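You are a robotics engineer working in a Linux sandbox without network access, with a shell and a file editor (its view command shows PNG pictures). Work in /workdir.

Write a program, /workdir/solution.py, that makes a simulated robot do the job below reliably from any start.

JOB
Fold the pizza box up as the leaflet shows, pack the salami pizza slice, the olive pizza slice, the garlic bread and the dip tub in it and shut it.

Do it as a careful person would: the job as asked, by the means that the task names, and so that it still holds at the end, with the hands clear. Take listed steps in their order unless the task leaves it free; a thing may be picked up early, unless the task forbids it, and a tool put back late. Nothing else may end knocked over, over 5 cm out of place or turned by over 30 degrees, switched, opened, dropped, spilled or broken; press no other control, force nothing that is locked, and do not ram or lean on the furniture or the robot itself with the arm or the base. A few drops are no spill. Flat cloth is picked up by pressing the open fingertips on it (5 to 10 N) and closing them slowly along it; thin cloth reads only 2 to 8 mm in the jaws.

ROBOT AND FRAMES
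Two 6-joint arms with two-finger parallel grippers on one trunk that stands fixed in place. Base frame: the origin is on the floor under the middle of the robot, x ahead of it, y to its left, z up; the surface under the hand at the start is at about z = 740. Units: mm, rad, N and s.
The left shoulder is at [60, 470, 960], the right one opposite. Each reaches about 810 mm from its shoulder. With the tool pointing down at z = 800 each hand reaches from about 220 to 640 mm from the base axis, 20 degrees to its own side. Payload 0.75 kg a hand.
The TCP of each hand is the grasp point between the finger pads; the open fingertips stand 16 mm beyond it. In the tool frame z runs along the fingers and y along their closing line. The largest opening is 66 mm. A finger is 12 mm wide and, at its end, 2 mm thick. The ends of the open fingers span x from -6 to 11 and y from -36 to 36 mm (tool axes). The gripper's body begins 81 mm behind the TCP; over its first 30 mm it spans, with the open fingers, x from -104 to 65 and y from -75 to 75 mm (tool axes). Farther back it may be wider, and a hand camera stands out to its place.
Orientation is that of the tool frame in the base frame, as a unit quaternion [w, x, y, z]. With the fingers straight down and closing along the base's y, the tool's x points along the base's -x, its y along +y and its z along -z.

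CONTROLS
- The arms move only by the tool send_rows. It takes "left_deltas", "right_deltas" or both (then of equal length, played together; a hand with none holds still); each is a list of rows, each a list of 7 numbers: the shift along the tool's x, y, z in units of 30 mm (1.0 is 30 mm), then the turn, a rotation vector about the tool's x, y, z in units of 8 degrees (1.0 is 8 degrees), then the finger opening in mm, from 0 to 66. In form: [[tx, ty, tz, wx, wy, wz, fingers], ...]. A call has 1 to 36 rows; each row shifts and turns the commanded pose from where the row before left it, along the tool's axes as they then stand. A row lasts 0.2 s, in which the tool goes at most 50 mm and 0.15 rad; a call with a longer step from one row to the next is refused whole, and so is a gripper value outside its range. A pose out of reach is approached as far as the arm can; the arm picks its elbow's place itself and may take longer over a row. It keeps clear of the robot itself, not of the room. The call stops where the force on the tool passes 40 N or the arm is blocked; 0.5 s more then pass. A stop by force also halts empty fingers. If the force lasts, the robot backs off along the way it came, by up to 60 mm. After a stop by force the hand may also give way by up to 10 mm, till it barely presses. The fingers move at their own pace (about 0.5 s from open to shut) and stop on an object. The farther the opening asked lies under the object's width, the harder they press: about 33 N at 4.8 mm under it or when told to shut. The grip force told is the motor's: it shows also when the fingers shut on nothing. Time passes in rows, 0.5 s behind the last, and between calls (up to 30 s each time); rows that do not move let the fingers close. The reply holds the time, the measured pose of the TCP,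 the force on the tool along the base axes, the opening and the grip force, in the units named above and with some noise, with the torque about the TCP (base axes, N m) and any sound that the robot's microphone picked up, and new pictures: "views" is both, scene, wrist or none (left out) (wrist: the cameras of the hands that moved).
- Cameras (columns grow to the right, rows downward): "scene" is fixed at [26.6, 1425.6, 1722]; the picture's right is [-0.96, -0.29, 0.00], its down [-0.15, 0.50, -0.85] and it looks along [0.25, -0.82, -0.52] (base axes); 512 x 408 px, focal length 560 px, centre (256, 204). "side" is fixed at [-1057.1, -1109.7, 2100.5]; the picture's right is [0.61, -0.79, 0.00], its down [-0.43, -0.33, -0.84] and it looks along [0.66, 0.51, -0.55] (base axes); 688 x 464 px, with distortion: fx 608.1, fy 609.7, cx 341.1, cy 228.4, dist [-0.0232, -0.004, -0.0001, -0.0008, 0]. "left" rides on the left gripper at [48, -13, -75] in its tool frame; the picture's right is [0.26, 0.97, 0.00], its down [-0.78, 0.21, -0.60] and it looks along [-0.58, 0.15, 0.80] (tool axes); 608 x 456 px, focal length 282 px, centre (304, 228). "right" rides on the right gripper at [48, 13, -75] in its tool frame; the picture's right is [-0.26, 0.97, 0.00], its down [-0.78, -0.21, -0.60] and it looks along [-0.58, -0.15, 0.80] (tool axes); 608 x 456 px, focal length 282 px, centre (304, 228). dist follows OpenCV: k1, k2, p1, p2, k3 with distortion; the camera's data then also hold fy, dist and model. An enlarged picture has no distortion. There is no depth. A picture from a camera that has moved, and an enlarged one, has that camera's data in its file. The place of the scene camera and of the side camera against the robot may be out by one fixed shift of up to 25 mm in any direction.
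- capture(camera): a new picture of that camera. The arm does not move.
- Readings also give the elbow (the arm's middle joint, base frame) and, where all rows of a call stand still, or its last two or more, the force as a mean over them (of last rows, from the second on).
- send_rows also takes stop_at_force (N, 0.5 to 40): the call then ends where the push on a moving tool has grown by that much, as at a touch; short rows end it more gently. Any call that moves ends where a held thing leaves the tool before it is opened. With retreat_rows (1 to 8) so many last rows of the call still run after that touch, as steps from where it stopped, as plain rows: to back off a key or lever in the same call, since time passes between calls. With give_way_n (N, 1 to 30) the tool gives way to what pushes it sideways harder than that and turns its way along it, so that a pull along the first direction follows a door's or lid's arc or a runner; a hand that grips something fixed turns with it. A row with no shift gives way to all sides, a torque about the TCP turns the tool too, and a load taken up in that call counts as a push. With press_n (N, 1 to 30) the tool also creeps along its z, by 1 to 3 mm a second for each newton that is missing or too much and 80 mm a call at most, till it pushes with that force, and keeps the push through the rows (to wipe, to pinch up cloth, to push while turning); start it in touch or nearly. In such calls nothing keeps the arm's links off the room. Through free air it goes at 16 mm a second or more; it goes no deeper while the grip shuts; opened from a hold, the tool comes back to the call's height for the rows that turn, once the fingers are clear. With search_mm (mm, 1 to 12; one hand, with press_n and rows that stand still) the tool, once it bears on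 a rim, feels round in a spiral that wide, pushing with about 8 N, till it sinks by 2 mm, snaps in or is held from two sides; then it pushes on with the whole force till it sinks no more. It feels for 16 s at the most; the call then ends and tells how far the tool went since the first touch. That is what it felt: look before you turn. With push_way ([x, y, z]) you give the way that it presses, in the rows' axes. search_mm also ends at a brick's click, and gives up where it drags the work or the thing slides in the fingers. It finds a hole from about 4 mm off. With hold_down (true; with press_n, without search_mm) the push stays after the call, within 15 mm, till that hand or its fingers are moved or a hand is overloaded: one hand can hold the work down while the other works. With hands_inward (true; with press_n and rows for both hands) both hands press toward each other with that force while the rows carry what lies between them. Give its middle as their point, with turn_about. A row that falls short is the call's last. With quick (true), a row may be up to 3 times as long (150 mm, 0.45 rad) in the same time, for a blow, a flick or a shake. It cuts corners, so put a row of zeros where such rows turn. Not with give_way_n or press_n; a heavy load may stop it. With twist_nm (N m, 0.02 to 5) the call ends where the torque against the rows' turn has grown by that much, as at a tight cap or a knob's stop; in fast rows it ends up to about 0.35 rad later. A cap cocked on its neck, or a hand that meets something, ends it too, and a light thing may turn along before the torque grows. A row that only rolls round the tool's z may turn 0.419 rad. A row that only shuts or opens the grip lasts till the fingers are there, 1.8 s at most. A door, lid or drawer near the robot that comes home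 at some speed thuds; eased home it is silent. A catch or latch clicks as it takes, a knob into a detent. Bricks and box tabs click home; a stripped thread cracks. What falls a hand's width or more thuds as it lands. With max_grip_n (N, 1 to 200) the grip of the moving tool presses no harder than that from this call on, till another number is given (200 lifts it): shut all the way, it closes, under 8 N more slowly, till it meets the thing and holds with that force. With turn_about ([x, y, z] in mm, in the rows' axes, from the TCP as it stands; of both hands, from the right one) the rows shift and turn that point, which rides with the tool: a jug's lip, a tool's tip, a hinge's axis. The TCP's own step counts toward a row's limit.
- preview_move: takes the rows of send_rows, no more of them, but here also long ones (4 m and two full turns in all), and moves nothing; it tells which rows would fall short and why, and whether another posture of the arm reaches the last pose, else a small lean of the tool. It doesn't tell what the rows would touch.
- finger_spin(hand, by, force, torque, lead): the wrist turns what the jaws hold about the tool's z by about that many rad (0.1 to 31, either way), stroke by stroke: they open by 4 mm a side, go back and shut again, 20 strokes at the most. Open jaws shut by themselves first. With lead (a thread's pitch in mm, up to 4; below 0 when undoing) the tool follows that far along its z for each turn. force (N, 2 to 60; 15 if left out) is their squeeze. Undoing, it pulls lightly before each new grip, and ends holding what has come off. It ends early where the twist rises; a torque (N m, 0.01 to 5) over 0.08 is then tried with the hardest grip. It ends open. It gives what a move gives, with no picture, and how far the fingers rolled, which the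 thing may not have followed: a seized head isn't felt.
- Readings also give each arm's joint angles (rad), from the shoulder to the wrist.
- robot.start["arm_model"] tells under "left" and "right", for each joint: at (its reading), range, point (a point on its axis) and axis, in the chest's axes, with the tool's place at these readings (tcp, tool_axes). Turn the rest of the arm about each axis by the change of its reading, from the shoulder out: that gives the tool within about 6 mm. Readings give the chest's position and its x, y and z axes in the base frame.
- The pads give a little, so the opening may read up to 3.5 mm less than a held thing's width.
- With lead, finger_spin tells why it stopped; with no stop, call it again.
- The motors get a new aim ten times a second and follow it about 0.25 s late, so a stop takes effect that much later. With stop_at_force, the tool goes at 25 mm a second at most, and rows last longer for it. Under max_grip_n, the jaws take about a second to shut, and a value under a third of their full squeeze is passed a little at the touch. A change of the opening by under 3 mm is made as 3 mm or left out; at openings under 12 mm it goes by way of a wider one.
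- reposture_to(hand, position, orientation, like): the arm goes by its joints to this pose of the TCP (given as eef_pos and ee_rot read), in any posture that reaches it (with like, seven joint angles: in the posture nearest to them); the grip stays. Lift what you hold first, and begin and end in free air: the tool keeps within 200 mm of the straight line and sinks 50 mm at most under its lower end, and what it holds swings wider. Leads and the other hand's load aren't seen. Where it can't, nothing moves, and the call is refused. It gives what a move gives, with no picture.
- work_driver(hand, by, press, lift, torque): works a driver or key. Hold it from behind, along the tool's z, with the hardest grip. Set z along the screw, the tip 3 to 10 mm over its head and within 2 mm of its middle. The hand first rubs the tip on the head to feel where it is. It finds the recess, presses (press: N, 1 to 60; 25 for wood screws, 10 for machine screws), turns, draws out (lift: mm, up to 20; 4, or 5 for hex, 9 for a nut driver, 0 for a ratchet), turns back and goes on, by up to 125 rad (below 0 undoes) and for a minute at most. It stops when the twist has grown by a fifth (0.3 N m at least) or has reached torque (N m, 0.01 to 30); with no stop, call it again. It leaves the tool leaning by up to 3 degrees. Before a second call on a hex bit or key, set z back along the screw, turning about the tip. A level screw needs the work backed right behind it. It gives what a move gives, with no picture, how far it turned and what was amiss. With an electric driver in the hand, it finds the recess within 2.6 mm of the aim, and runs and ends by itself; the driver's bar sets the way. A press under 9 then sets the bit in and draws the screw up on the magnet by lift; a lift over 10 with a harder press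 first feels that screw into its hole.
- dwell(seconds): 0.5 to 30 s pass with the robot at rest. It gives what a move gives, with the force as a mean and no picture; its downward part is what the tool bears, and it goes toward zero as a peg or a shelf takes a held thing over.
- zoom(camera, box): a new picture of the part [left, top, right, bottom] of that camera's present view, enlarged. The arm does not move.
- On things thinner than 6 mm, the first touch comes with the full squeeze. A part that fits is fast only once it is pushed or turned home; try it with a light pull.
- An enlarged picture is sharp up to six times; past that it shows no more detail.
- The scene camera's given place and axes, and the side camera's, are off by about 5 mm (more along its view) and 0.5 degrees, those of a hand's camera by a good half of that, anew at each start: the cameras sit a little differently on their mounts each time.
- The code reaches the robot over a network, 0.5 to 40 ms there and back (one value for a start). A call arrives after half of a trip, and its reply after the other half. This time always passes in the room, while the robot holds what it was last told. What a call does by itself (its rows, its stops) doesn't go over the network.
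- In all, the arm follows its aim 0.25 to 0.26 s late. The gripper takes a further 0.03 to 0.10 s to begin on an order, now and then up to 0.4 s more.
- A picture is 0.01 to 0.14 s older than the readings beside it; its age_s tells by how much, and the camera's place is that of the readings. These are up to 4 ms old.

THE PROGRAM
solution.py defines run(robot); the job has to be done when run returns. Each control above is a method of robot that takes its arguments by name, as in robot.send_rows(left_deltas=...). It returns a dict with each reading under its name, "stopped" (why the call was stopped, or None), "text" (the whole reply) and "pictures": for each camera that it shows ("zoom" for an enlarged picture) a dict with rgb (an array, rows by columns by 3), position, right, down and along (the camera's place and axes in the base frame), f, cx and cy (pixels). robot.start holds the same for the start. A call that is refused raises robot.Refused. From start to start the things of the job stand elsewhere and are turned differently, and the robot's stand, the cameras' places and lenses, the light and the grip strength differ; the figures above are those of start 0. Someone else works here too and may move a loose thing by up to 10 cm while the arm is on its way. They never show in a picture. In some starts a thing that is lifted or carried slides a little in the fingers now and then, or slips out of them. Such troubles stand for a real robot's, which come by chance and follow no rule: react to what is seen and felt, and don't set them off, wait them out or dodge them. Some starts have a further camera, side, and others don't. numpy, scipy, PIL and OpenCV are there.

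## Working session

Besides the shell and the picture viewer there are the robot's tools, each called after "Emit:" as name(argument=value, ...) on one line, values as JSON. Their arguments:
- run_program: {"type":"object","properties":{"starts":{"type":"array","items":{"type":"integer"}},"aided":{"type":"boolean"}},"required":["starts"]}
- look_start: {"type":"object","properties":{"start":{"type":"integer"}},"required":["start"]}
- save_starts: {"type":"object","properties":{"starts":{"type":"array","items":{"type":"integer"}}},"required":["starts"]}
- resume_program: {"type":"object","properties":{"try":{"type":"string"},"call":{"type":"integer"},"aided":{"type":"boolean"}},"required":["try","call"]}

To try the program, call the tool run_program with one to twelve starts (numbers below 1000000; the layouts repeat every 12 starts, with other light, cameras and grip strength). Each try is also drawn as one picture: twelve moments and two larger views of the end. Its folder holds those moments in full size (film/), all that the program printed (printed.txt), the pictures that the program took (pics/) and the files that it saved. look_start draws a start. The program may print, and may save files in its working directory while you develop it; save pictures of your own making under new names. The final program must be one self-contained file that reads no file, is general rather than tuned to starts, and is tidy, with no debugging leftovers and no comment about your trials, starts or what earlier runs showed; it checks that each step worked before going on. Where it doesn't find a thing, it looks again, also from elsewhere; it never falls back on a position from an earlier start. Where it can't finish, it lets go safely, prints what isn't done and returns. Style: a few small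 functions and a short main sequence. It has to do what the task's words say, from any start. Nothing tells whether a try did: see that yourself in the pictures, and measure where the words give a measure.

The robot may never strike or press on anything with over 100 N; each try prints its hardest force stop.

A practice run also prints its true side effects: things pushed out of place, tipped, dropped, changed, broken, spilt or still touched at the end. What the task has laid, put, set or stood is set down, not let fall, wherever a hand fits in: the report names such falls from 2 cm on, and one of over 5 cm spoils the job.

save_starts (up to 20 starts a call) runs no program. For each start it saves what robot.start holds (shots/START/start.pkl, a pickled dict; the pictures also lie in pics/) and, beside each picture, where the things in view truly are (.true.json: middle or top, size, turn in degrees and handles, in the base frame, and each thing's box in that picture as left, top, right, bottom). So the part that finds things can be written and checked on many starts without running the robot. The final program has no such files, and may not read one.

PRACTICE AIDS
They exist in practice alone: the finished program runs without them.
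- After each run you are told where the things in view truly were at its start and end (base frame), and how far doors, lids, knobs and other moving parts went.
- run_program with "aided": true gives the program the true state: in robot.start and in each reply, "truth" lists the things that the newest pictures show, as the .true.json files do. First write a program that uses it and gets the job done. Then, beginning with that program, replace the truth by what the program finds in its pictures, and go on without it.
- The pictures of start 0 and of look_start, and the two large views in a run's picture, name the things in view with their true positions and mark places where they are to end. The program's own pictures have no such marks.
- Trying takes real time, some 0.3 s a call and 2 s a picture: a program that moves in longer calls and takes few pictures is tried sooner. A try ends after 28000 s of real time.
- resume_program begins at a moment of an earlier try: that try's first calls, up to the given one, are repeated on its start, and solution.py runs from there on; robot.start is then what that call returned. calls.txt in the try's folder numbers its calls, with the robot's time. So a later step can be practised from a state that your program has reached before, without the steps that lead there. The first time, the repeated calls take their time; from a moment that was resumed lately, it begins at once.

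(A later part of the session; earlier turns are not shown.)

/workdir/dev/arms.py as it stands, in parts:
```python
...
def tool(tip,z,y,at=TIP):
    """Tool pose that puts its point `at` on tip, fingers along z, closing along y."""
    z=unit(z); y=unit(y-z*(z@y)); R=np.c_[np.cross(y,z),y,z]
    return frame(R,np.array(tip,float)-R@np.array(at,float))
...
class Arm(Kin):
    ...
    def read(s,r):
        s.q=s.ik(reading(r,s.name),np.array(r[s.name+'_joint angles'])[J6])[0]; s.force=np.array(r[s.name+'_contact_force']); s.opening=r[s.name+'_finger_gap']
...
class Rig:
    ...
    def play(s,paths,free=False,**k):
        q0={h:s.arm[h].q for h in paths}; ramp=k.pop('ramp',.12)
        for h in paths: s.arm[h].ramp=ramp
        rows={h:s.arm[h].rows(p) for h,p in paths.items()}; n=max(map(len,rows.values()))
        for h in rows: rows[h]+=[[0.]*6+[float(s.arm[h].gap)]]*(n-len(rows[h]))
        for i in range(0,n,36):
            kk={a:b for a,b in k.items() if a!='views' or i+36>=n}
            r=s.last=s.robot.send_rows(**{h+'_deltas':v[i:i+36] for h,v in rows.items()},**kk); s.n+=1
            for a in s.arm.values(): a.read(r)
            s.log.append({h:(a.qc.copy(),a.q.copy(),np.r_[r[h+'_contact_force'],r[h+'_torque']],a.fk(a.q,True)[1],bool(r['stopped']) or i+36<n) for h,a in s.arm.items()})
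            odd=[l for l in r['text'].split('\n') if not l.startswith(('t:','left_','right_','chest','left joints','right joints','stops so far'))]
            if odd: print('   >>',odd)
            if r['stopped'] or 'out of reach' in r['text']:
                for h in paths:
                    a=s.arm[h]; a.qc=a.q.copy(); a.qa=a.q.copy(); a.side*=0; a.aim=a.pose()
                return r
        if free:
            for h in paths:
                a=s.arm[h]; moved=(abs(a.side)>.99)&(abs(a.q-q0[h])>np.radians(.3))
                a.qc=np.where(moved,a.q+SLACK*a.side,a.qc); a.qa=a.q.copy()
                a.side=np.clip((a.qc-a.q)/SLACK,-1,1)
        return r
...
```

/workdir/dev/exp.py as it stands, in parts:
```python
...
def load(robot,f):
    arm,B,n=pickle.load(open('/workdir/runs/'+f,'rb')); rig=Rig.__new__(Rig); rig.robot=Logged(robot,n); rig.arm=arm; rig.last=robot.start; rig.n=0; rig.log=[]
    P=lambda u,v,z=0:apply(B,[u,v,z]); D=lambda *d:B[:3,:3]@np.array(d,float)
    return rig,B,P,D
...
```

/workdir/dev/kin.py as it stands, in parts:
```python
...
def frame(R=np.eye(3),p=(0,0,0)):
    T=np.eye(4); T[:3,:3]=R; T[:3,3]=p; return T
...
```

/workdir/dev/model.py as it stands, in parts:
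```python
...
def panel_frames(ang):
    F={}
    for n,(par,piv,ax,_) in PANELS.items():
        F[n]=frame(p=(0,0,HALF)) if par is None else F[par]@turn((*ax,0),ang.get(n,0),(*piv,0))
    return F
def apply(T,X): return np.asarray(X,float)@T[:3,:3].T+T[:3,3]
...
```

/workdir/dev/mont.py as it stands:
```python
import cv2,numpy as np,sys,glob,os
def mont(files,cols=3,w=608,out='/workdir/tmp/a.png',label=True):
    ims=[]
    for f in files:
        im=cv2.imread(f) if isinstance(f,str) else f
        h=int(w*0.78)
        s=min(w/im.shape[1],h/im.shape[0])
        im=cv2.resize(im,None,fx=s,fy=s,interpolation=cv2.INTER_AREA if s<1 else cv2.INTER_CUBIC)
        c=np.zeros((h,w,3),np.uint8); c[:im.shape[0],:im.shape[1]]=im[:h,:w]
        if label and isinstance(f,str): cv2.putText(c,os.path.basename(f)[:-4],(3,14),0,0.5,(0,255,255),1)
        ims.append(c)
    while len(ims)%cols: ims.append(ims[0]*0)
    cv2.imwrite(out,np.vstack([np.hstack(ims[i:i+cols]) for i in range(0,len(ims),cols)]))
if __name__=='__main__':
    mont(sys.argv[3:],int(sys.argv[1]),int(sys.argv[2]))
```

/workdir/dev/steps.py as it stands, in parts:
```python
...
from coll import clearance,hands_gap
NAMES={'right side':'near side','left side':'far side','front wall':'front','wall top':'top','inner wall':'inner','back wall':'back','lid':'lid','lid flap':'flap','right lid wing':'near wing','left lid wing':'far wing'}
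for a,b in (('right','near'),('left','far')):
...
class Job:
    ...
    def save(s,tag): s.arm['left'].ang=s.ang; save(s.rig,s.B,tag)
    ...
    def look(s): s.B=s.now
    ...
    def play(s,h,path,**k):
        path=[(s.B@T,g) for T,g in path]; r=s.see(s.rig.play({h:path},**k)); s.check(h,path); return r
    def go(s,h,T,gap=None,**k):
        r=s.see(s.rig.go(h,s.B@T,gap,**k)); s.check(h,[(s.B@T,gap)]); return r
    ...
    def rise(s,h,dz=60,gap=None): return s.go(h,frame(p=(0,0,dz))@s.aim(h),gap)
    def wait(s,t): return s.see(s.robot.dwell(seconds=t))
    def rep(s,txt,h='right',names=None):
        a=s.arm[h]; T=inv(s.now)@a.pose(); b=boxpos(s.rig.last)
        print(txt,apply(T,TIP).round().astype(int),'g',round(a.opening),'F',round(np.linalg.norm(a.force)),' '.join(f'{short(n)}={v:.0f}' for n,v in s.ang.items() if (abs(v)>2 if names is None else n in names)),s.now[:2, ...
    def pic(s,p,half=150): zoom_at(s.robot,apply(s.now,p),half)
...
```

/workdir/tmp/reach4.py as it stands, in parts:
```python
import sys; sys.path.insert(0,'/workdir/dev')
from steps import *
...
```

```bash
cd /workdir
cat > solution.py <<'EOF'
import sys,time; sys.path.insert(0,'/workdir/dev')
from steps import *
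def run(robot):
    s=J=Job(robot,'063_start11/b.pkl'); J.look(); h='right'; N=['back','lid','near wing','far wing','flap']
    T=tool((20,-98,32),(0,0,-1),(0,-1,0))
    s.go('left',frame(p=(0,0,55))@T,40); s.go('left',T,tol=2); s.play('left',[(T,0)]*2,max_grip_n=200); s.look(); s.rep('held','left',[])
    def P(b,l,off=0,S=170):
        L=panel_frames({'back':b,'lid':l})['lid']; a=np.radians(np.clip(b+l-30,8,75))
        return tool(apply(L,(0,149.8+S,-1.5-off)),(0,-np.cos(a),-np.sin(a)),(-1,0,0),at=[2,0,18])
    s.go(h,frame(p=(0,90,130))@P(35,6,20),0); s.go(h,frame(p=(0,90,0))@P(35,6,20)); s.go(h,P(35,6,20),tol=3)
    def seg(a,b,n=8):
        s.play(h,[(P(*x),0) for x in np.linspace(a,b,n+1)[1:]]); s.rep('push',h,N)
    seg((35,6,20),(35,6,0),2); seg((35,6),(65,10)); seg((65,10),(91,12)); seg((91,12),(91,32))
    s.play('left',[(T,40)]*2); s.go('left',frame(p=(0,-10,40))@T); s.go('left',frame(p=(0,-130,110))@T); s.rep('let go',h,N)
    seg((91,32),(91,55)); seg((91,55),(91,72)); s.pic((0,0,50),160); s.save('a'); seg((91,72),(91,82),4); seg((91,82),(91,91),4)
    s.play(h,[(P(91,91),0)]*5,press_n=8); s.rep('pressed',h,N); s.wait(3)
    s.rise(h,80); s.wait(5); s.rep('free',h,N); s.pic((0,0,50),160); s.save('b')
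EOF
```

```text
(no output)
```

Emit:
resume_program(try="063_start11", call=820, aided=true)

```text
start 11: the program ran to its end; ended at 1929 s after 28 calls; force stops 0; side effects: none; picture: runs/064_start11/film.png
truly, at the start (base frame, mm): pizza box middle [463.0, -104.0, 741.0], turned 176.0 degrees; salami pizza slice middle [687.0, 292.0, 762.0], turned -165.0 degrees; pizza box inside top [463.0, -106.0, 743.0], turned 176.0 degrees; olive pizza slice middle [599.0, 254.0, 762.0], turned 10.0 degrees; garlic bread middle [508.0, 243.0, 761.0], turned 108.0 degrees; dip tub middle [431.0, 227.0, 763.0], turned 102.0 degrees; pizza board middle [569.0, 257.0, 746.0], turned 102.0 degrees; pizza box right side middle [342.0, -97.0, 741.0], turned to 0.0 degrees (shut 90.0, open 0.0); pizza box right front ear middle [350.0, 30.0, 741.0], turned to -0.0 degrees (shut 90.0, open 0.0); pizza box right back ear middle [335.0, -222.0, 741.0], turned to 0.0 degrees (shut 90.0, open 0.0); pizza box front wall middle [470.0, 21.0, 741.0], turned to -0.0 degrees (shut 90.0, open 0.0); pizza box wall top middle [472.0, 49.0, 741.0], turned to 0.0 degrees (shut 90.0, open 0.0); pizza box inner wall middle [474.0, 75.0, 741.0], turned to 0.0 degrees (shut 90.0, open 0.0); pizza box back wall middle [455.0, -230.0, 741.0], turned to -0.0 degrees (shut 90.0, open 0.0); pizza box right lid wing middle [336.0, -346.0, 741.0], turned to 0.0 degrees (shut 90.0, open 0.0); pizza box left side middle [583.0, -112.0, 741.0], turned to 0.0 degrees (shut 90.0, open 0.0)
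truly, at the end (base frame, mm): pizza box middle [396.0, 19.0, 741.0], turned 179.0 degrees; salami pizza slice middle [687.0, 291.0, 762.0], turned -165.0 degrees; pizza box inside top [396.0, 17.0, 743.0], turned 179.0 degrees; olive pizza slice middle [599.0, 254.0, 762.0], turned 10.0 degrees; garlic bread middle [508.0, 243.0, 761.0], turned 108.0 degrees; dip tub middle [432.0, 226.0, 763.0], turned 102.0 degrees; pizza box wall top middle [397.0, 118.0, 790.0], turned to 79.8 degrees (shut 90.0, open 0.0); pizza box inner wall middle [397.0, 114.0, 767.0], turned to 99.2 degrees (shut 90.0, open 0.0); pizza box front wall middle [397.0, 121.0, 766.0], turned to 89.5 degrees (shut 90.0, open 0.0); pizza box left front ear middle [465.0, 117.0, 766.0], turned to 89.6 degrees (shut 90.0, open 0.0); pizza box right side middle [299.0, 21.0, 766.0], turned to 88.9 degrees (shut 90.0, open 0.0); pizza box left side middle [493.0, 18.0, 766.0], turned to 88.7 degrees (shut 90.0, open 0.0); pizza box right back ear middle [324.0, -80.0, 766.0], turned to 86.1 degrees (shut 90.0, open 0.0); pizza box left back ear middle [464.0, -82.0, 766.0], turned to 85.7 degrees (shut 90.0, open 0.0); pizza box back wall middle [394.0, -102.0, 755.0], turned to 34.1 degrees (shut 90.0, open 0.0); pizza board middle [570.0, 256.0, 746.0], turned 102.0 degrees
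truly, parts that move: pizza box right side turns from 90 (shut) to 0 (open) degrees: 0 at the start, 0 to 89 on the way, 88.9 at the end; pizza box right front ear turns from 90 (shut) to 0 (open) degrees: -0 at the start, -0 to -0 on the way, -0 at the end; pizza box right back ear turns from 90 (shut) to 0 (open) degrees: 0 at the start, 0 to 86.3 on the way, 86.1 at the end; pizza box front wall turns from 90 (shut) to 0 (open) degrees: -0 at the start, -0 to 89.6 on the way, 89.5 at the end; pizza box wall top turns from 90 (shut) to 0 (open) degrees: 0 at the start, 0 to 80 on the way, 79.8 at the end; pizza box inner wall turns from 90 (shut) to 0 (open) degrees: 0 at the start, 0 to 100.4 on the way, 99.2 at the end; pizza box back wall turns from 90 (shut) to 0 (open) degrees: -0 at the start, -0.3 to 90.6 on the way, 34.1 at the end; pizza box right lid wing turns from 90 (shut) to 0 (open) degrees: 0 at the start, 0 to 90.2 on the way, 85.7 at the end
eet the robot's body; short by 16.0 mm and 0.087 rad)"]
   >> ["right hand out of reach, approached as far as the arm can: row 1 (row 1: the arm would meet the robot's body; short by 13.0 mm and 0.087 rad)"]
   >> ["right hand out of reach, approached as far as the arm can: row 1 (row 1: the arm would meet the robot's body; short by 15.0 mm and 0.105 rad)"]
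   >> ["right hand out of reach, approached as far as the arm can: row 1 (row 1: the arm would meet the robot's body; short by 15.0 mm and 0.105 rad)"]
   >> ["right hand out of reach, approached as far as the arm can: row 1 (row 1: the arm would meet the robot's body; short by 15.0 mm and 0.105 rad)"]
   >> ["right hand out of reach, approached as far as the arm can: row 1 (row 1: the arm would meet the robot's body; short by 14.0 mm and 0.14 rad)"]
push [ 46 467 236] g 0 F 6 back=34 nw=86 lid=5 fw=84 flap=100 [395  19] 179 
   >> ["right hand out of reach, approached as far as the arm can: row 1 (row 1: the arm would meet the robot's body; short by 14.0 mm and 0.14 rad)"]
push [ 46 467 236] g 0 F 6 back=34 nw=86 lid=5 fw=84 flap=100 [395  19] 179 
   >> ['right hand out of reach, approached as far as the arm can: row 8 (row 8: joint 4 at its end (1 is at the shoulder); short by 13.0 mm and 0.105 rad)']
push [-25 366 219] g 0 F 13 back=34 nw=86 lid=5 fw=84 flap=100 [396  19] 179 
   >> ['right hand out of reach, approached as far as the arm can: row 2 (row 2: joint 4 at its end (1 is at the shoulder); short by 21.0 mm and 0.14 rad)']
push [-23 338 227] g 0 F 7 back=34 nw=86 lid=5 fw=84 flap=100 [396  19] 179 
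let go [-23 338 228] g 0 F 5 back=34 nw=86 lid=5 fw=84 flap=100 [396  19] 179 
   >> ['right hand out of reach, approached as far as the arm can: row 3 (row 3: joint 4 at its end (1 is at the shoulder); short by 26.0 mm and 0.14 rad)']
push [-19 279 222] g 0 F 11 back=34 nw=86 lid=5 fw=84 flap=100 [396  19] 179 
push [  7 -56  81] g 0 F 30 back=34 nw=86 lid=5 fw=84 flap=100 [396  19] 179 
== saved a at call 840
push [  8 -62  51] g 0 F 28 back=34 nw=86 lid=5 fw=84 flap=100 [396  19] 179 
push [  9 -60  21] g 0 F 8 back=34 nw=86 lid=5 fw=84 flap=100 [396  19] 179 
   >> ['right hand out of reach, approached as far as the arm can: row 4 (row 4: joint 2, 4 at its end (1 is at the shoulder); short by 0.0 mm and 0.0 rad)']
pressed [  8 -62  17] g 0 F 23 back=34 nw=86 lid=5 fw=84 flap=100 [396  19] 179 
free [ 10 -61  84] g 0 F 13 back=34 nw=86 lid=5 fw=84 flap=100 [396  19] 179 
== saved b at call 848
```

```bash
cd /workdir; python3 - <<'EOF'
s=open('dev/arms.py').read()
s=s.replace("if odd: print('   >>',odd)","if odd: print('   >>',[o[:110] for o in odd])\n            if 'out of reach' in r['text']:\n                s.miss=getattr(s,'miss',0)+1\n                if s.miss>2: raise SystemExit('out of reach')")
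open('dev/arms.py','w').write(s)
s=open('solution.py').read()
i=s.index('    def P(b'); j=s.index('    def seg')
s=s[:i]+'''    def P(b,l,off=0):
        L=panel_frames({'back':b,'lid':l})['lid']; t=np.radians(np.interp(b+l,(90,180),(15,40)))
        p=apply(L,(0,344.5,-1.5))+(0,2+off,-18) if b+l<90 else apply(L,(0,326.5,-3.5))
        return tool(p,(0,-np.sin(t),-np.cos(t)),(0,-1,0),at=[2,0,18])
    s.go(h,frame(p=(0,0,90))@P(35,6,25),0); s.go(h,P(35,6,25),tol=3)
'''+s[j:].replace("seg((35,6,20)","seg((35,6,25)")
open('solution.py','w').write(s)
EOF
```

```text
(no output)
```

Emit:
resume_program(try="063_start11", call=820, aided=true)

```text
start 11: the program ran to its end; ended at 1927 s after 25 calls; force stops 0; side effects: none; picture: runs/065_start11/film.png
truly, at the start (base frame, mm): pizza box middle [463.0, -104.0, 741.0], turned 176.0 degrees; salami pizza slice middle [687.0, 292.0, 762.0], turned -165.0 degrees; pizza box inside top [463.0, -106.0, 743.0], turned 176.0 degrees; olive pizza slice middle [599.0, 254.0, 762.0], turned 10.0 degrees; garlic bread middle [508.0, 243.0, 761.0], turned 108.0 degrees; dip tub middle [431.0, 227.0, 763.0], turned 102.0 degrees; pizza board middle [569.0, 257.0, 746.0], turned 102.0 degrees; pizza box right side middle [342.0, -97.0, 741.0], turned to 0.0 degrees (shut 90.0, open 0.0); pizza box right front ear middle [350.0, 30.0, 741.0], turned to -0.0 degrees (shut 90.0, open 0.0); pizza box right back ear middle [335.0, -222.0, 741.0], turned to 0.0 degrees (shut 90.0, open 0.0); pizza box front wall middle [470.0, 21.0, 741.0], turned to -0.0 degrees (shut 90.0, open 0.0); pizza box wall top middle [472.0, 49.0, 741.0], turned to 0.0 degrees (shut 90.0, open 0.0); pizza box inner wall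 middle [474.0, 75.0, 741.0], turned to 0.0 degrees (shut 90.0, open 0.0); pizza box back wall middle [455.0, -230.0, 741.0], turned to -0.0 degrees (shut 90.0, open 0.0); pizza box right lid wing middle [336.0, -346.0, 741.0], turned to 0.0 degrees (shut 90.0, open 0.0); pizza box left side middle [583.0, -112.0, 741.0], turned to 0.0 degrees (shut 90.0, open 0.0)
truly, at the end (base frame, mm): pizza box middle [398.0, 34.0, 741.0], turned 178.0 degrees; salami pizza slice middle [687.0, 291.0, 762.0], turned -165.0 degrees; pizza box inside top [398.0, 32.0, 743.0], turned 178.0 degrees; olive pizza slice middle [599.0, 254.0, 762.0], turned 10.0 degrees; garlic bread middle [508.0, 243.0, 761.0], turned 108.0 degrees; dip tub middle [432.0, 226.0, 763.0], turned 102.0 degrees; pizza box wall top middle [401.0, 132.0, 790.0], turned to 79.8 degrees (shut 90.0, open 0.0); pizza box lid middle [398.0, 29.0, 786.0], turned to 91.7 degrees (shut 90.0, open 0.0); pizza box inner wall middle [401.0, 128.0, 767.0], turned to 99.2 degrees (shut 90.0, open 0.0); pizza box lid flap middle [400.0, 122.0, 763.0], turned to 97.9 degrees (shut 90.0, open 0.0); pizza box front wall middle [401.0, 136.0, 766.0], turned to 89.5 degrees (shut 90.0, open 0.0); pizza box left front ear middle [468.0, 130.0, 766.0], turned to 89.6 degrees (shut 90.0, open 0.0); pizza box left lid wing middle [491.0, 29.0, 767.0], turned to 87.8 degrees (shut 90.0, open 0.0); pizza box left side middle [495.0, 31.0, 766.0], turned to 89.4 degrees (shut 90.0, open 0.0); pizza box right lid wing middle [305.0, 34.0, 767.0], turned to 87.8 degrees (shut 90.0, open 0.0); pizza box right side middle [301.0, 36.0, 766.0], turned to 89.4 degrees (shut 90.0, open 0.0)
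truly, parts that move: pizza box right side turns from 90 (shut) to 0 (open) degrees: 0 at the start, 0 to 89.4 on the way, 89.4 at the end; pizza box right front ear turns from 90 (shut) to 0 (open) degrees: -0 at the start, -0 to 89.6 on the way, 89.6 at the end; pizza box right back ear turns from 90 (shut) to 0 (open) degrees: 0 at the start, 0 to 86.3 on the way, 86.2 at the end; pizza box front wall turns from 90 (shut) to 0 (open) degrees: -0 at the start, -0 to 89.5 on the way, 89.5 at the end; pizza box wall top turns from 90 (shut) to 0 (open) degrees: 0 at the start, 0 to 80 on the way, 79.8 at the end; pizza box inner wall turns from 90 (shut) to 0 (open) degrees: 0 at the start, 0 to 100.4 on the way, 99.2 at the end; pizza box back wall turns from 90 (shut) to 0 (open) degrees: -0 at the start, -0 to 90.5 on the way, 90.5 at the end; pizza box right lid wing turns from 90 (shut) to 0 (open) degrees: 0 at the start, 0 to 87.8 on the way, 87.8 at the end
held [  19 -103   32] g 9 F 15  [394  19] 179 
push [  0 293 139] g 0 F 14 back=35 nw=86 lid=5 fw=84 flap=100 [395  19] 179 
push [  2 179 215] g 0 F 15 back=35 nw=86 lid=12 fw=84 flap=100 [396  20] 179 
push [  0  66 220] g 0 F 20 back=35 nw=86 lid=15 fw=84 flap=100 [396  19] 179 
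push [  0  10 198] g 0 F 20 back=35 nw=86 lid=32 fw=84 flap=100 [396  19] 179 
let go [  0  15 198] g 0 F 15 back=90 nw=86 lid=31 fw=84 flap=98 [396  25] 179 
push [ -1 -33 150] g 0 F 21 back=90 nw=87 lid=54 fw=86 flap=98 [397  28] 179 
push [  1 -52 100] g 0 F 7 back=90 nw=87 lid=73 fw=87 flap=98 [398  32] 179 
== saved a at call 837
push [  2 -58  71] g 0 F 5 back=90 nw=88 lid=84 fw=87 flap=98 [397  32] 179 
push [  2 -59  49] g 0 F 9 back=90 nw=88 lid=92 fw=88 flap=98 [398  34] 178 
pressed [  2 -59  49] g 0 F 24 back=90 nw=88 lid=92 fw=88 flap=98 [399  35] 178 
free [  1 -58 107] g 0 F 8 back=90 nw=88 lid=92 fw=88 flap=98 [398  34] 178 
== saved b at call 845
```

```bash
cd /workdir
cp solution.py tmp/close.py; ls runs/065_start11/pics; python3 dev/mont.py 2 600 runs/065_start11/pics/*.png; grep -n '>>' runs/065_start11/printed.txt
```

```text
919_scene.json
919_scene.png
920_zoom.json
920_zoom.png
927_scene.json
927_scene.png
928_zoom.json
928_zoom.png
```

View /workdir/tmp/a.png

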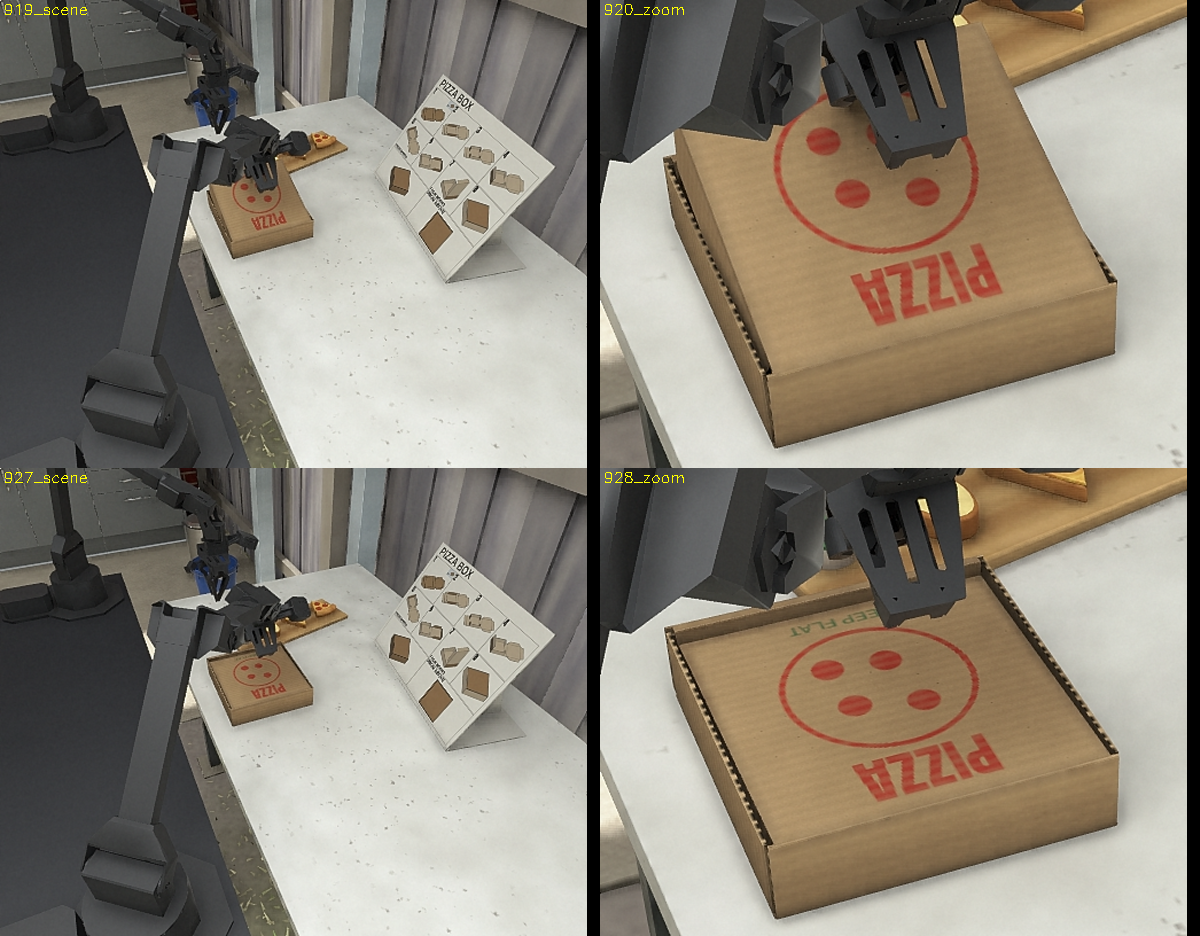

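```bash
cd /workdir; cat dev/top.py; ls shots/9 shots/9/pics; python3 dev/mont.py 4 400 $(for i in 0 1 2 3 4 5 6 7 8 9 10 11; do ls shots/$i/pics/*scene.png; done)
```

```text
import sys; sys.path.insert(0,'dev')
import pickle
from model import *
from mont import mont
ims=[]
X,Y=np.meshgrid(np.arange(900,0,-2.),np.arange(620,-780,-2.),indexing='ij')
for i in range(12):
    r=pickle.load(open(f'shots/{i}/start.pkl','rb')); out=None
    for c in ('side','scene'):
        pic=r['pictures'][c]; x=project(pic,cam_frame(pic),np.stack([X,Y,0*X+740],-1)).astype('f4')
        im=cv2.remap(pic['rgb'][...,::-1],x[...,0],x[...,1],cv2.INTER_LINEAR)
        if out is None: out=im
        else: m=im.max(2)>85; out[m]=im[m]
    for x in range(100,900,100): cv2.line(out,(0,(900-x)//2),(700,(900-x)//2),(255,0,0) if x in(200,600) else (255,200,150),1)
    for y in range(-600,601,200): cv2.line(out,((620-y)//2,0),((620-y)//2,450),(255,0,0) if y==0 else (255,200,150),1)
    cv2.putText(out,str(i),(5,25),0,1,(0,0,255),2); ims.append(out)
cv2.imwrite('tmp/a.png',np.vstack([np.hstack(ims[k:k+3]) for k in range(0,12,3)]))
shots/9:
pics
start.pkl

shots/9/pics:
000_left.json
000_left.png
000_left.true.json
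000_right.json
000_right.png
000_right.true.json
000_scene.json
000_scene.png
000_scene.true.json
000_side.json
000_side.png
000_side.true.json
```

View /workdir/tmp/a.png

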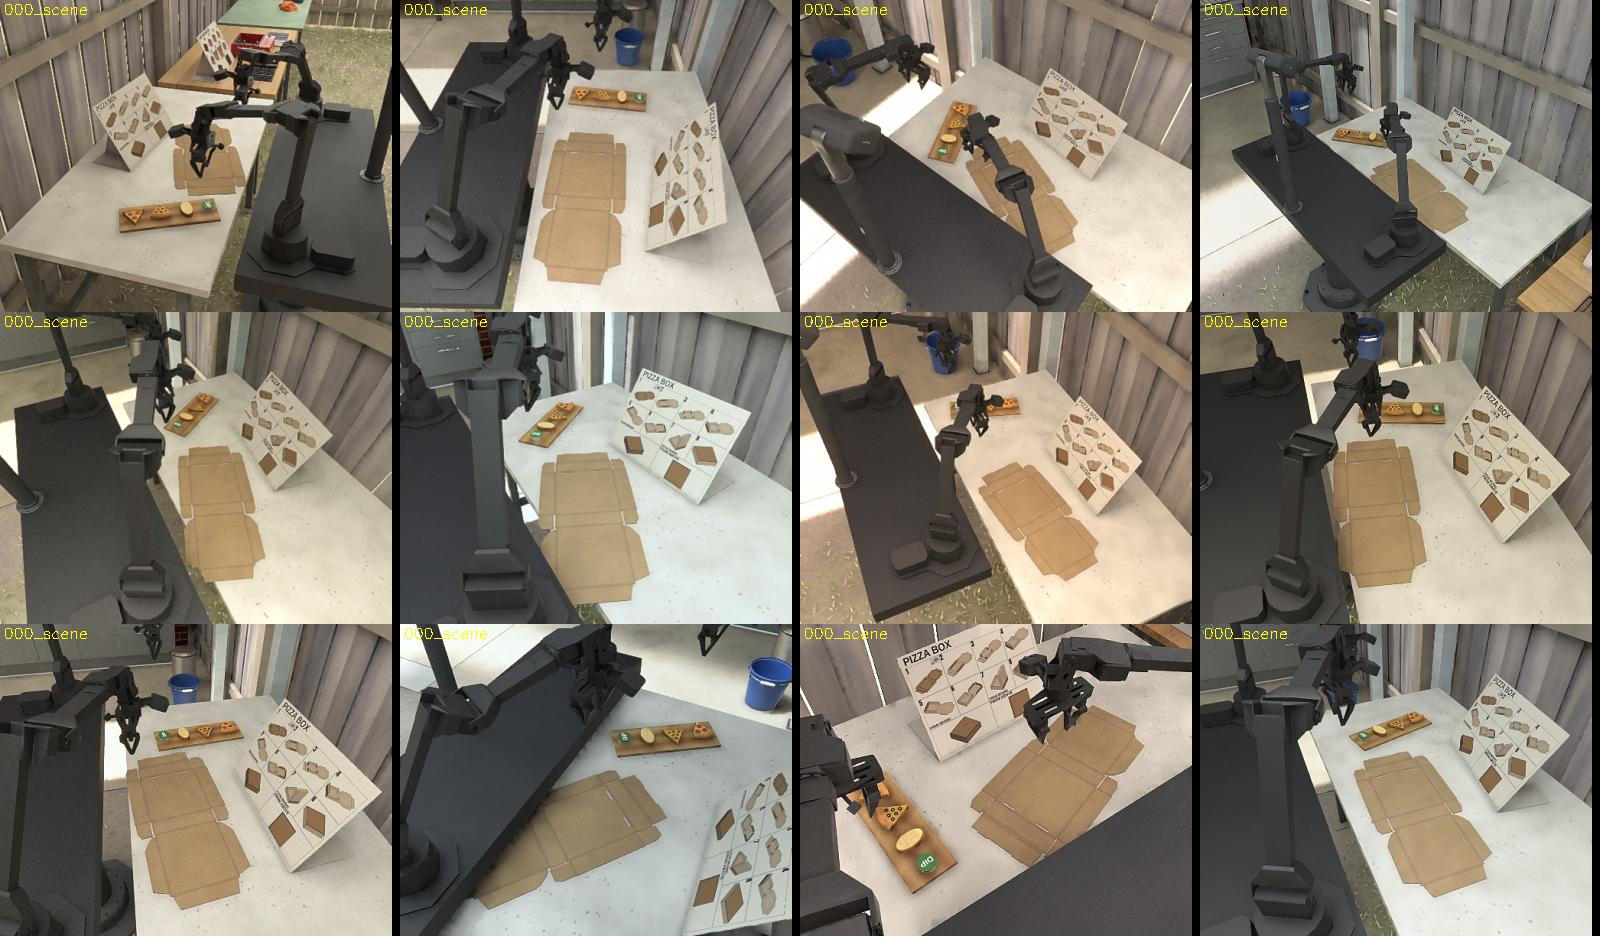

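```bash
cd /workdir; python3 dev/top.py; python3 -c "
import cv2; im=cv2.imread('tmp/a.png'); cv2.imwrite('tmp/a.png',cv2.resize(im,None,fx=.75,fy=.75,interpolation=cv2.INTER_AREA))
import json
for i in range(12):
    T={}
    for c in ('scene','side','left','right'):
        d=json.load(open(f'shots/{i}/pics/000_{c}.true.json'))
        d=d if isinstance(d,list) else d.get('things',d)
        for t in d: T[t['name']]=t
    print(i,*[f\"{n[:6]}({T[n]['centre'][0]:.0f},{T[n]['centre'][1]:.0f},{T[n]['yaw']:.0f})\" for n in ('pizza board','salami pizza slice','olive pizza slice','garlic bread','dip tub') if n in T])
print(T['salami pizza slice'],T['garlic bread'],T['dip tub'],T['pizza board'])
"
```

```text
0 pizza (472,312,117) salami(577,375,-150) olive (501,317,25) garlic(415,284,123) dip tu(346,249,117)
1 pizza (467,273,-98) salami(345,281,-5) olive (440,286,170) garlic(530,265,-92) dip tu(607,254,-98)
2 salami(540,340,-154) olive (461,286,21) garlic(373,259,119) dip tu(301,228,113)
3 pizza (443,342,-144) salami(364,436,-51) olive (434,370,124) garlic(480,291,-138) dip tu(526,228,-144)
4 pizza (554,290,122) salami(653,363,-145) olive (583,298,30) garlic(500,257,128) dip tu(434,215,122)
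5 pizza (511,306,128) salami(603,388,-139) olive (539,317,36) garlic(461,268,134) dip tu(399,220,128)
6 pizza (523,278,73) salami(643,251,166) olive (548,261,-19) garlic(463,297,79) dip tu(388,320,73)
7 pizza (538,249,-106) salami(418,274,-13) olive (513,265,162) garlic(598,231,-100) dip tu(673,209,-106)
8 salami(669,290,-174) olive (577,267,1) garlic(485,272,99) dip tu(407,268,93)
9 pizza (390,307,125) salami(485,385,-142) olive (419,316,33) garlic(339,271,131) dip tu(275,226,125)
10 salami(601,338,-172) olive (509,312,3) garlic(417,313,101) dip tu(339,307,95)
11 pizza (569,257,102) salami(687,292,-165) olive (599,254,10) garlic(508,243,108) dip tu(431,227,102)
{'name': 'salami pizza slice', 'centre': [687.0, 292.0, 762.0], 'size': [77.0, 82.0, 20.0], 'yaw': -165.0, 'tilt': 0, 'foot_top_z': [752.0, 772.0], 'box': [551, 271, 580, 284]} {'name': 'garlic bread', 'centre': [508.0, 243.0, 761.0], 'size': [78.0, 46.0, 18.0], 'yaw': 108.0, 'tilt': 0, 'foot_top_z': [752.0, 770.0]} {'name': 'dip tub', 'centre': [431.0, 227.0, 763.0], 'size': [46.0, 46.0, 22.0], 'yaw': 102.0, 'tilt': 0, 'foot_top_z': [752.0, 773.0], 'box': [530, 133, 578, 161]} {'name': 'pizza board', 'centre': [569.0, 257.0, 746.0], 'size': [125.0, 350.0, 12.0], 'yaw': 102.0, 'tilt': 0, 'foot_top_z': [740.0, 752.0], 'box': [487, 98, 603, 289]}
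```

View /workdir/tmp/a.png

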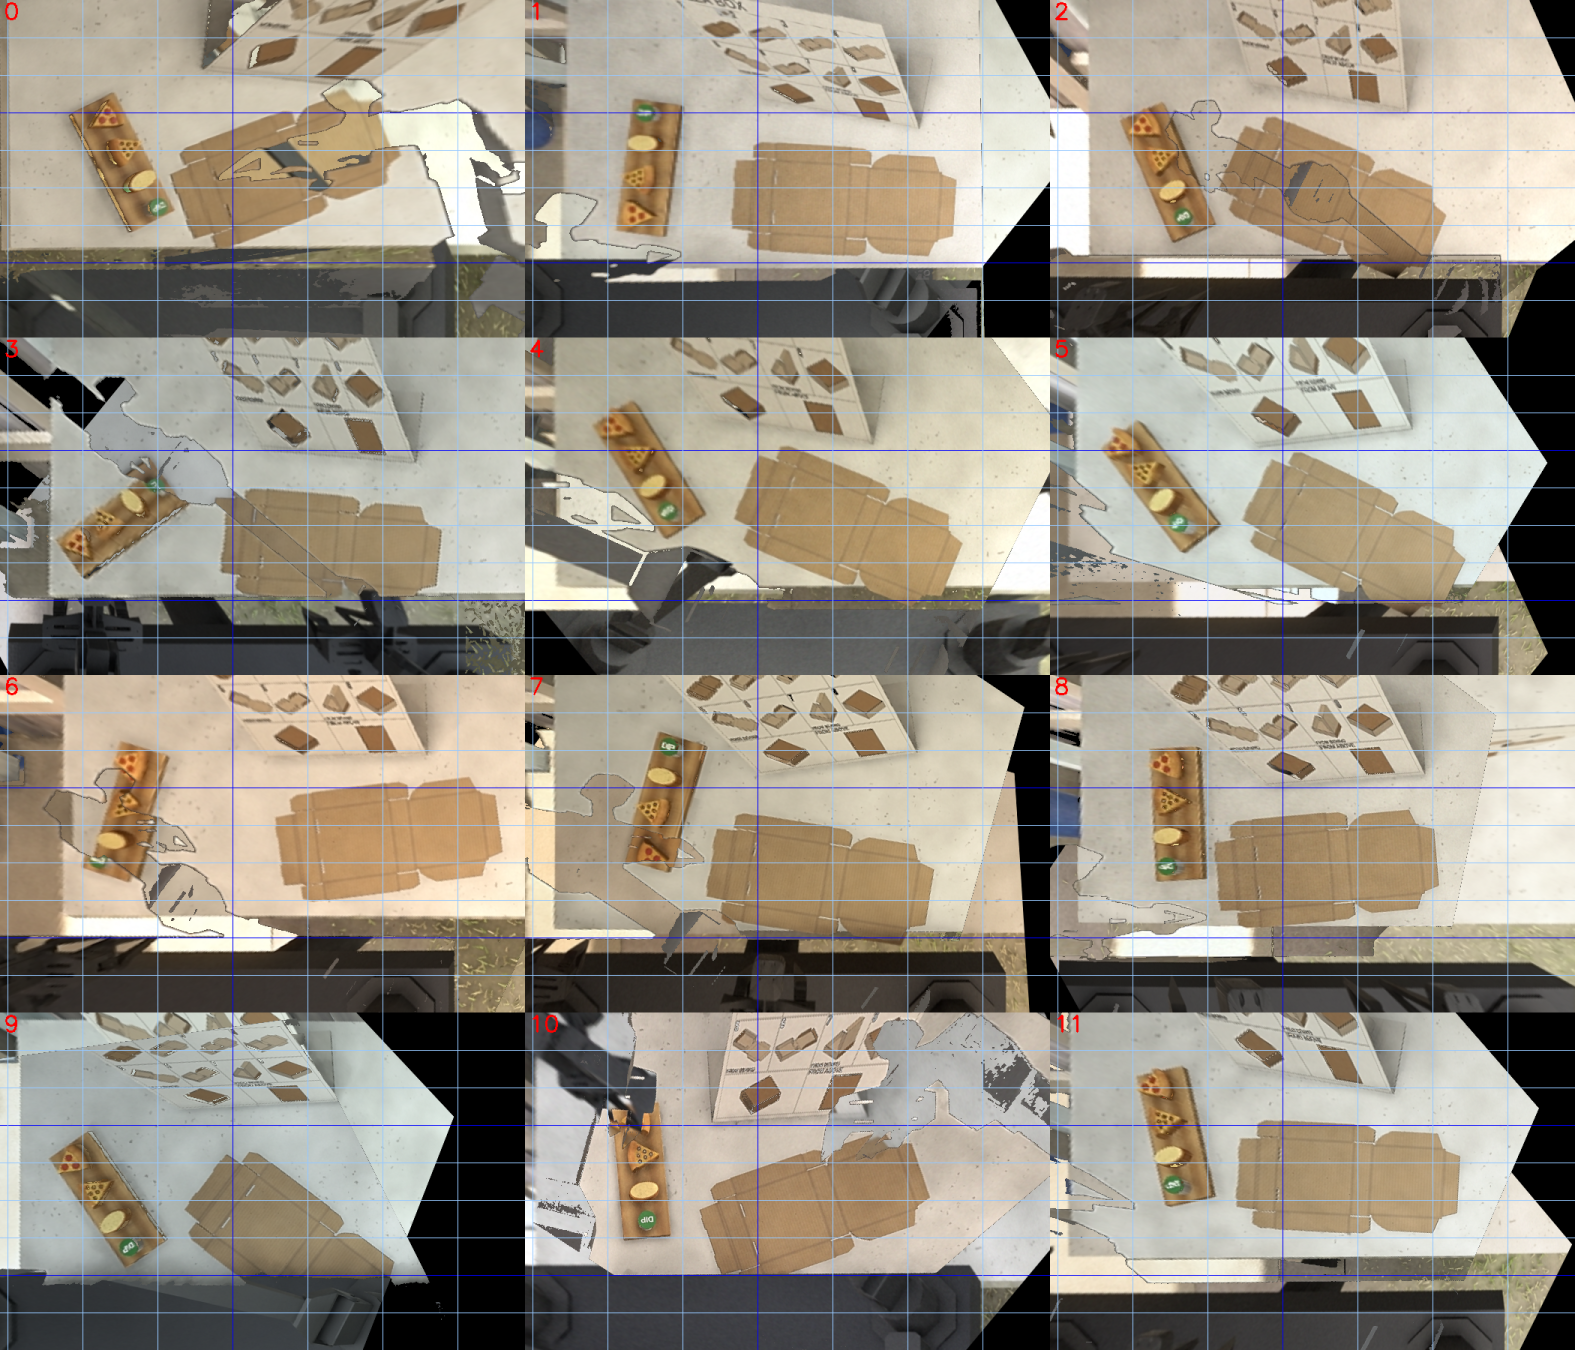

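```bash
cd /workdir; for r in 047 048 051 053; do echo "## $r"; tail -n +4 runs/${r}_start11/solution.py; done; echo; cat tmp/push.py; tail -25 runs/048_start11/printed.txt | cut -c1-200
```

```text
## 047
    s=J=Job(robot,'035_start11/a.pkl'); J.look()
    s.carry(370,-180)
    for n,F,sg in (('far side',edge((-96.5,0),180),-1),('near side',edge((96.5,0),0),1)):
        for top in (150,156):
            s.crease('right',n,F,sg,48.3,s.ang[n],top)
            if s.ang[n]>88: break
    s.save('a')
## 048
def run(robot):
    s=J=Job(robot,'047_start11/a.pkl'); J.look()
    s.carry(356,-178)
    s.hold('left',(-65,-190),(0,.9,-1),(1,0,0),12)
    for sv in (1,-1): s.ear('right',1,sv,-sv,150)
    s.rise('left'); s.hold('left',(30,-190),(0,.9,-1),(1,0,0),12)
    for sv in (1,-1): s.ear('right',-1,sv,-sv,150)
    s.rise('left'); s.save('e')
    s.go('left',tool((0,-330,160),(0,.3,-1),(0,-1,0)))
    s.go('right',tool((0,-150,100),(0,0,-1),(0,-1,0)),66)
    for i in range(4):
        th=s.ang['top']+s.ang['inner']
        if th>24: break
        s.stroke('right','top',edge((0,-149.6),-90),1,54.4,th,40,G0=52 if th<10 else 50); s.rep('flick',names=FR)
    s.carry(385,-75)
    s.hold('right',(0,0),(0,-.8,-1),(0,-1,0),14); s.rep('hold'); s.save('a')
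## 051
def run(robot):
    s=J=Job(robot,'048_start11/a.pkl'); J.look(); h='left'; F=edge((0,-101.7),-90)@frame(p=(0,0,-1.5)); sg=1
    def pose(x,z,t,g):
        a=np.radians(t); return F@tool((x,0,z),(-np.sin(a),0,-np.cos(a)),(sg,0,0),at=[2,-sg*g/2,18])
    W=np.array([(112,60,35,0),(112,12,35,0),(93,13,35,0),(84,22,35,0),(72,34,35,0),(59,46,35,0),(45,58,30,25),(31,66,25,50),(5,72,20,50),(-12,71,18,50),(-24,67,15,50),(-31,58,12,50),(-33,48,10,50),(-32,40,7,42),(-29,33,5,36),(-20,23,0,24),(-9,18,0,12)],float); W[:,1]-=5
    s.go(h,pose(*W[0]),0); s.go(h,pose(*W[1]),0,tol=2)
    for a,b in zip(W[1:],W[2:]):
        n=int(np.linalg.norm((b-a)[:2])/7)+2
        r=s.play(h,[(pose(*w),w[3]) for w in np.linspace(a,b,n+1)[1:]])
        tip=apply(inv(s.now@F)@s.arm[h].pose(),[2,-s.arm[h].opening/2,18]); A=s.ang; p=np.radians(A['front']); d=np.radians(A['front']+A['top']); e=d+np.radians(A['inner'])
        o=tip[[0,2]]-47.9*np.array([np.cos(p),np.sin(p)])-6.8*np.array([np.cos(d),np.sin(d)])
        print(b[:2],tip[[0,2]].round(),'rho',round(o@[np.cos(e),np.sin(e)]),round(o@[np.sin(e),-np.cos(e)]),'F',round(np.linalg.norm(s.arm[h].force)),[round(A[n]) for n in FR],s.now[:2,3].round())
        if r['stopped'] or o@[np.cos(e),np.sin(e)]>52: return
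        if b[0] in (-29,): s.pic((0,-100,30),130)
    s.play(h,[(s.aim(h),0)]*3,max_grip_n=200); s.rep('shut',h,FR); s.save('a'); s.wait(3)
    s.play(h,[(s.aim(h),30)]*3); s.rise(h); s.rep('free',h,FR); s.pic((0,-100,30),130)
## 053
def run(robot):
    s=J=Job(robot,'051_start11/a.pkl'); J.look(); h='left'; F=edge((0,-101.7),-90)@frame(p=(0,0,-1.5)); sg=1
    def pose(x,z,t=0): 
        a=np.radians(t); return F@tool((x,0,z),(-np.sin(a),0,-np.cos(a)),(sg,0,0),at=[2,0,18])
    s.rise('right')
    s.play(h,[(pose(-8,13),26)]*2); s.rep('open',h,FR)
    s.line(h,pose(-8,2),step=3); s.rep('down',h,FR)
    s.play(h,[(pose(-6,7),0)]*3); s.rep('shut',h,FR)
    for t in (8,-4,8,-4,8,-4,0):
        s.line(h,pose(-4,7,t),deg=2.5); s.rep(f'{t}',h,FR)
    s.play(h,[(s.aim(h),30)]*3); s.rise(h); s.rep('free',h,FR); s.save('a'); s.pic((0,-100,30),130)

import sys,time; sys.path.insert(0,'/workdir/dev')
from steps import *
FR=['front','top','inner','near side','far side','near front ear','far front ear']
def run(robot):
    s=J=Job(robot,'048_start11/a.pkl'); J.look(); h='left'; F=edge((0,-101.7),-90)@frame(p=(0,0,-1.5)); sg=1
    def pose(x,z,t,g):
        a=np.radians(t); return F@tool((x,0,z),(-np.sin(a),0,-np.cos(a)),(sg,0,0),at=[2,-sg*g/2,18])
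    W=np.array([(112,60,35,0),(112,12,35,0),(93,13,35,0),(84,22,35,0),(72,34,35,0),(59,46,35,0),(45,58,30,25),(31,66,25,50),(5,72,20,50),(-12,71,18,50),(-24,67,15,50),(-31,58,12,50),(-33,48,10,50),(-32,40,7,42),(-29,33,5,36),(-20,23,0,24),(-9,18,0,12)],float); W[:,1]-=5
    s.go(h,pose(*W[0]),0); s.go(h,pose(*W[1]),0,tol=2)
    for a,b in zip(W[1:],W[2:]):
        n=int(np.linalg.norm((b-a)[:2])/7)+2
        r=s.play(h,[(pose(*w),w[3]) for w in np.linspace(a,b,n+1)[1:]])
        tip=apply(inv(s.now@F)@s.arm[h].pose(),[2,-s.arm[h].opening/2,18]); A=s.ang; p=np.radians(A['front']); d=np.radians(A['front']+A['top']); e=d+np.radians(A['inner'])
        o=tip[[0,2]]-47.9*np.array([np.cos(p),np.sin(p)])-6.8*np.array([np.cos(d),np.sin(d)])
        print(b[:2],tip[[0,2]].round(),'rho',round(o@[np.cos(e),np.sin(e)]),round(o@[np.sin(e),-np.cos(e)]),'F',round(np.linalg.norm(s.arm[h].force)),[round(A[n]) for n in FR],s.now[:2,3].round())
        if r['stopped'] or o@[np.cos(e),np.sin(e)]>52: return
        if b[0] in (-29,): s.pic((0,-100,30),130)
    s.play(h,[(s.aim(h),0)]*3,max_grip_n=200); s.rep('shut',h,FR); s.save('a'); s.wait(3)
    s.play(h,[(s.aim(h),30)]*3); s.rise(h); s.rep('free',h,FR); s.pic((0,-100,30),130)
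carried [101  23  87] g 40 F 9 ns=86 nbe=-7 nfe=-6 fs=85 fbe=-5 ffe=-5 [ 359 -174] 181 
ear [60 98 82] g 24 F 10 ns=86 nbe=86 nfe=-6 fs=85 fbe=-5 ffe=-5 [ 363 -180] 180 
ear [ 63 -99  78] g 24 F 8 ns=86 nbe=86 nfe=86 fs=85 fbe=-5 ffe=-5 [ 363 -180] 180 
ear [-56  99  81] g 24 F 8 ns=86 nbe=86 nfe=86 fs=86 fbe=86 ffe=-5 [ 368 -185] 180 
ear [ -59 -100   79] g 24 F 7 ns=86 nbe=86 nfe=86 fs=86 fbe=86 ffe=84 [ 366 -188] 179 
== saved e at call 384
   58 8/57/8 16/56/6 31/55/4 36/53/5
flick [   1 -178   68] g 66 F 14 front=-0 top=16 inner=-1 [ 364 -190] 180 
   59 23/58/8 32/55/8 45/53/4 51/52/6
flick [   0 -176   65] g 66 F 12 front=-0 top=25 inner=-1 [ 363 -197] 180 
carried [100  20  83] g 40 F 8 ns=86 nbe=86 nfe=86 fs=86 fbe=86 top=25 ffe=83 [386 -76] 180 
hold [-2 -1  6] g 0 F 25 ns=86 nbe=86 nfe=86 fs=86 fbe=86 top=25 ffe=83 [391 -71] 179 
== saved a at call 418
```

```bash
cd /workdir
python3 dev/mont.py 3 520 $(for i in 0 1 2 3 7 9; do ls shots/$i/pics/*left.png; done)
```

```text
(no output)
```

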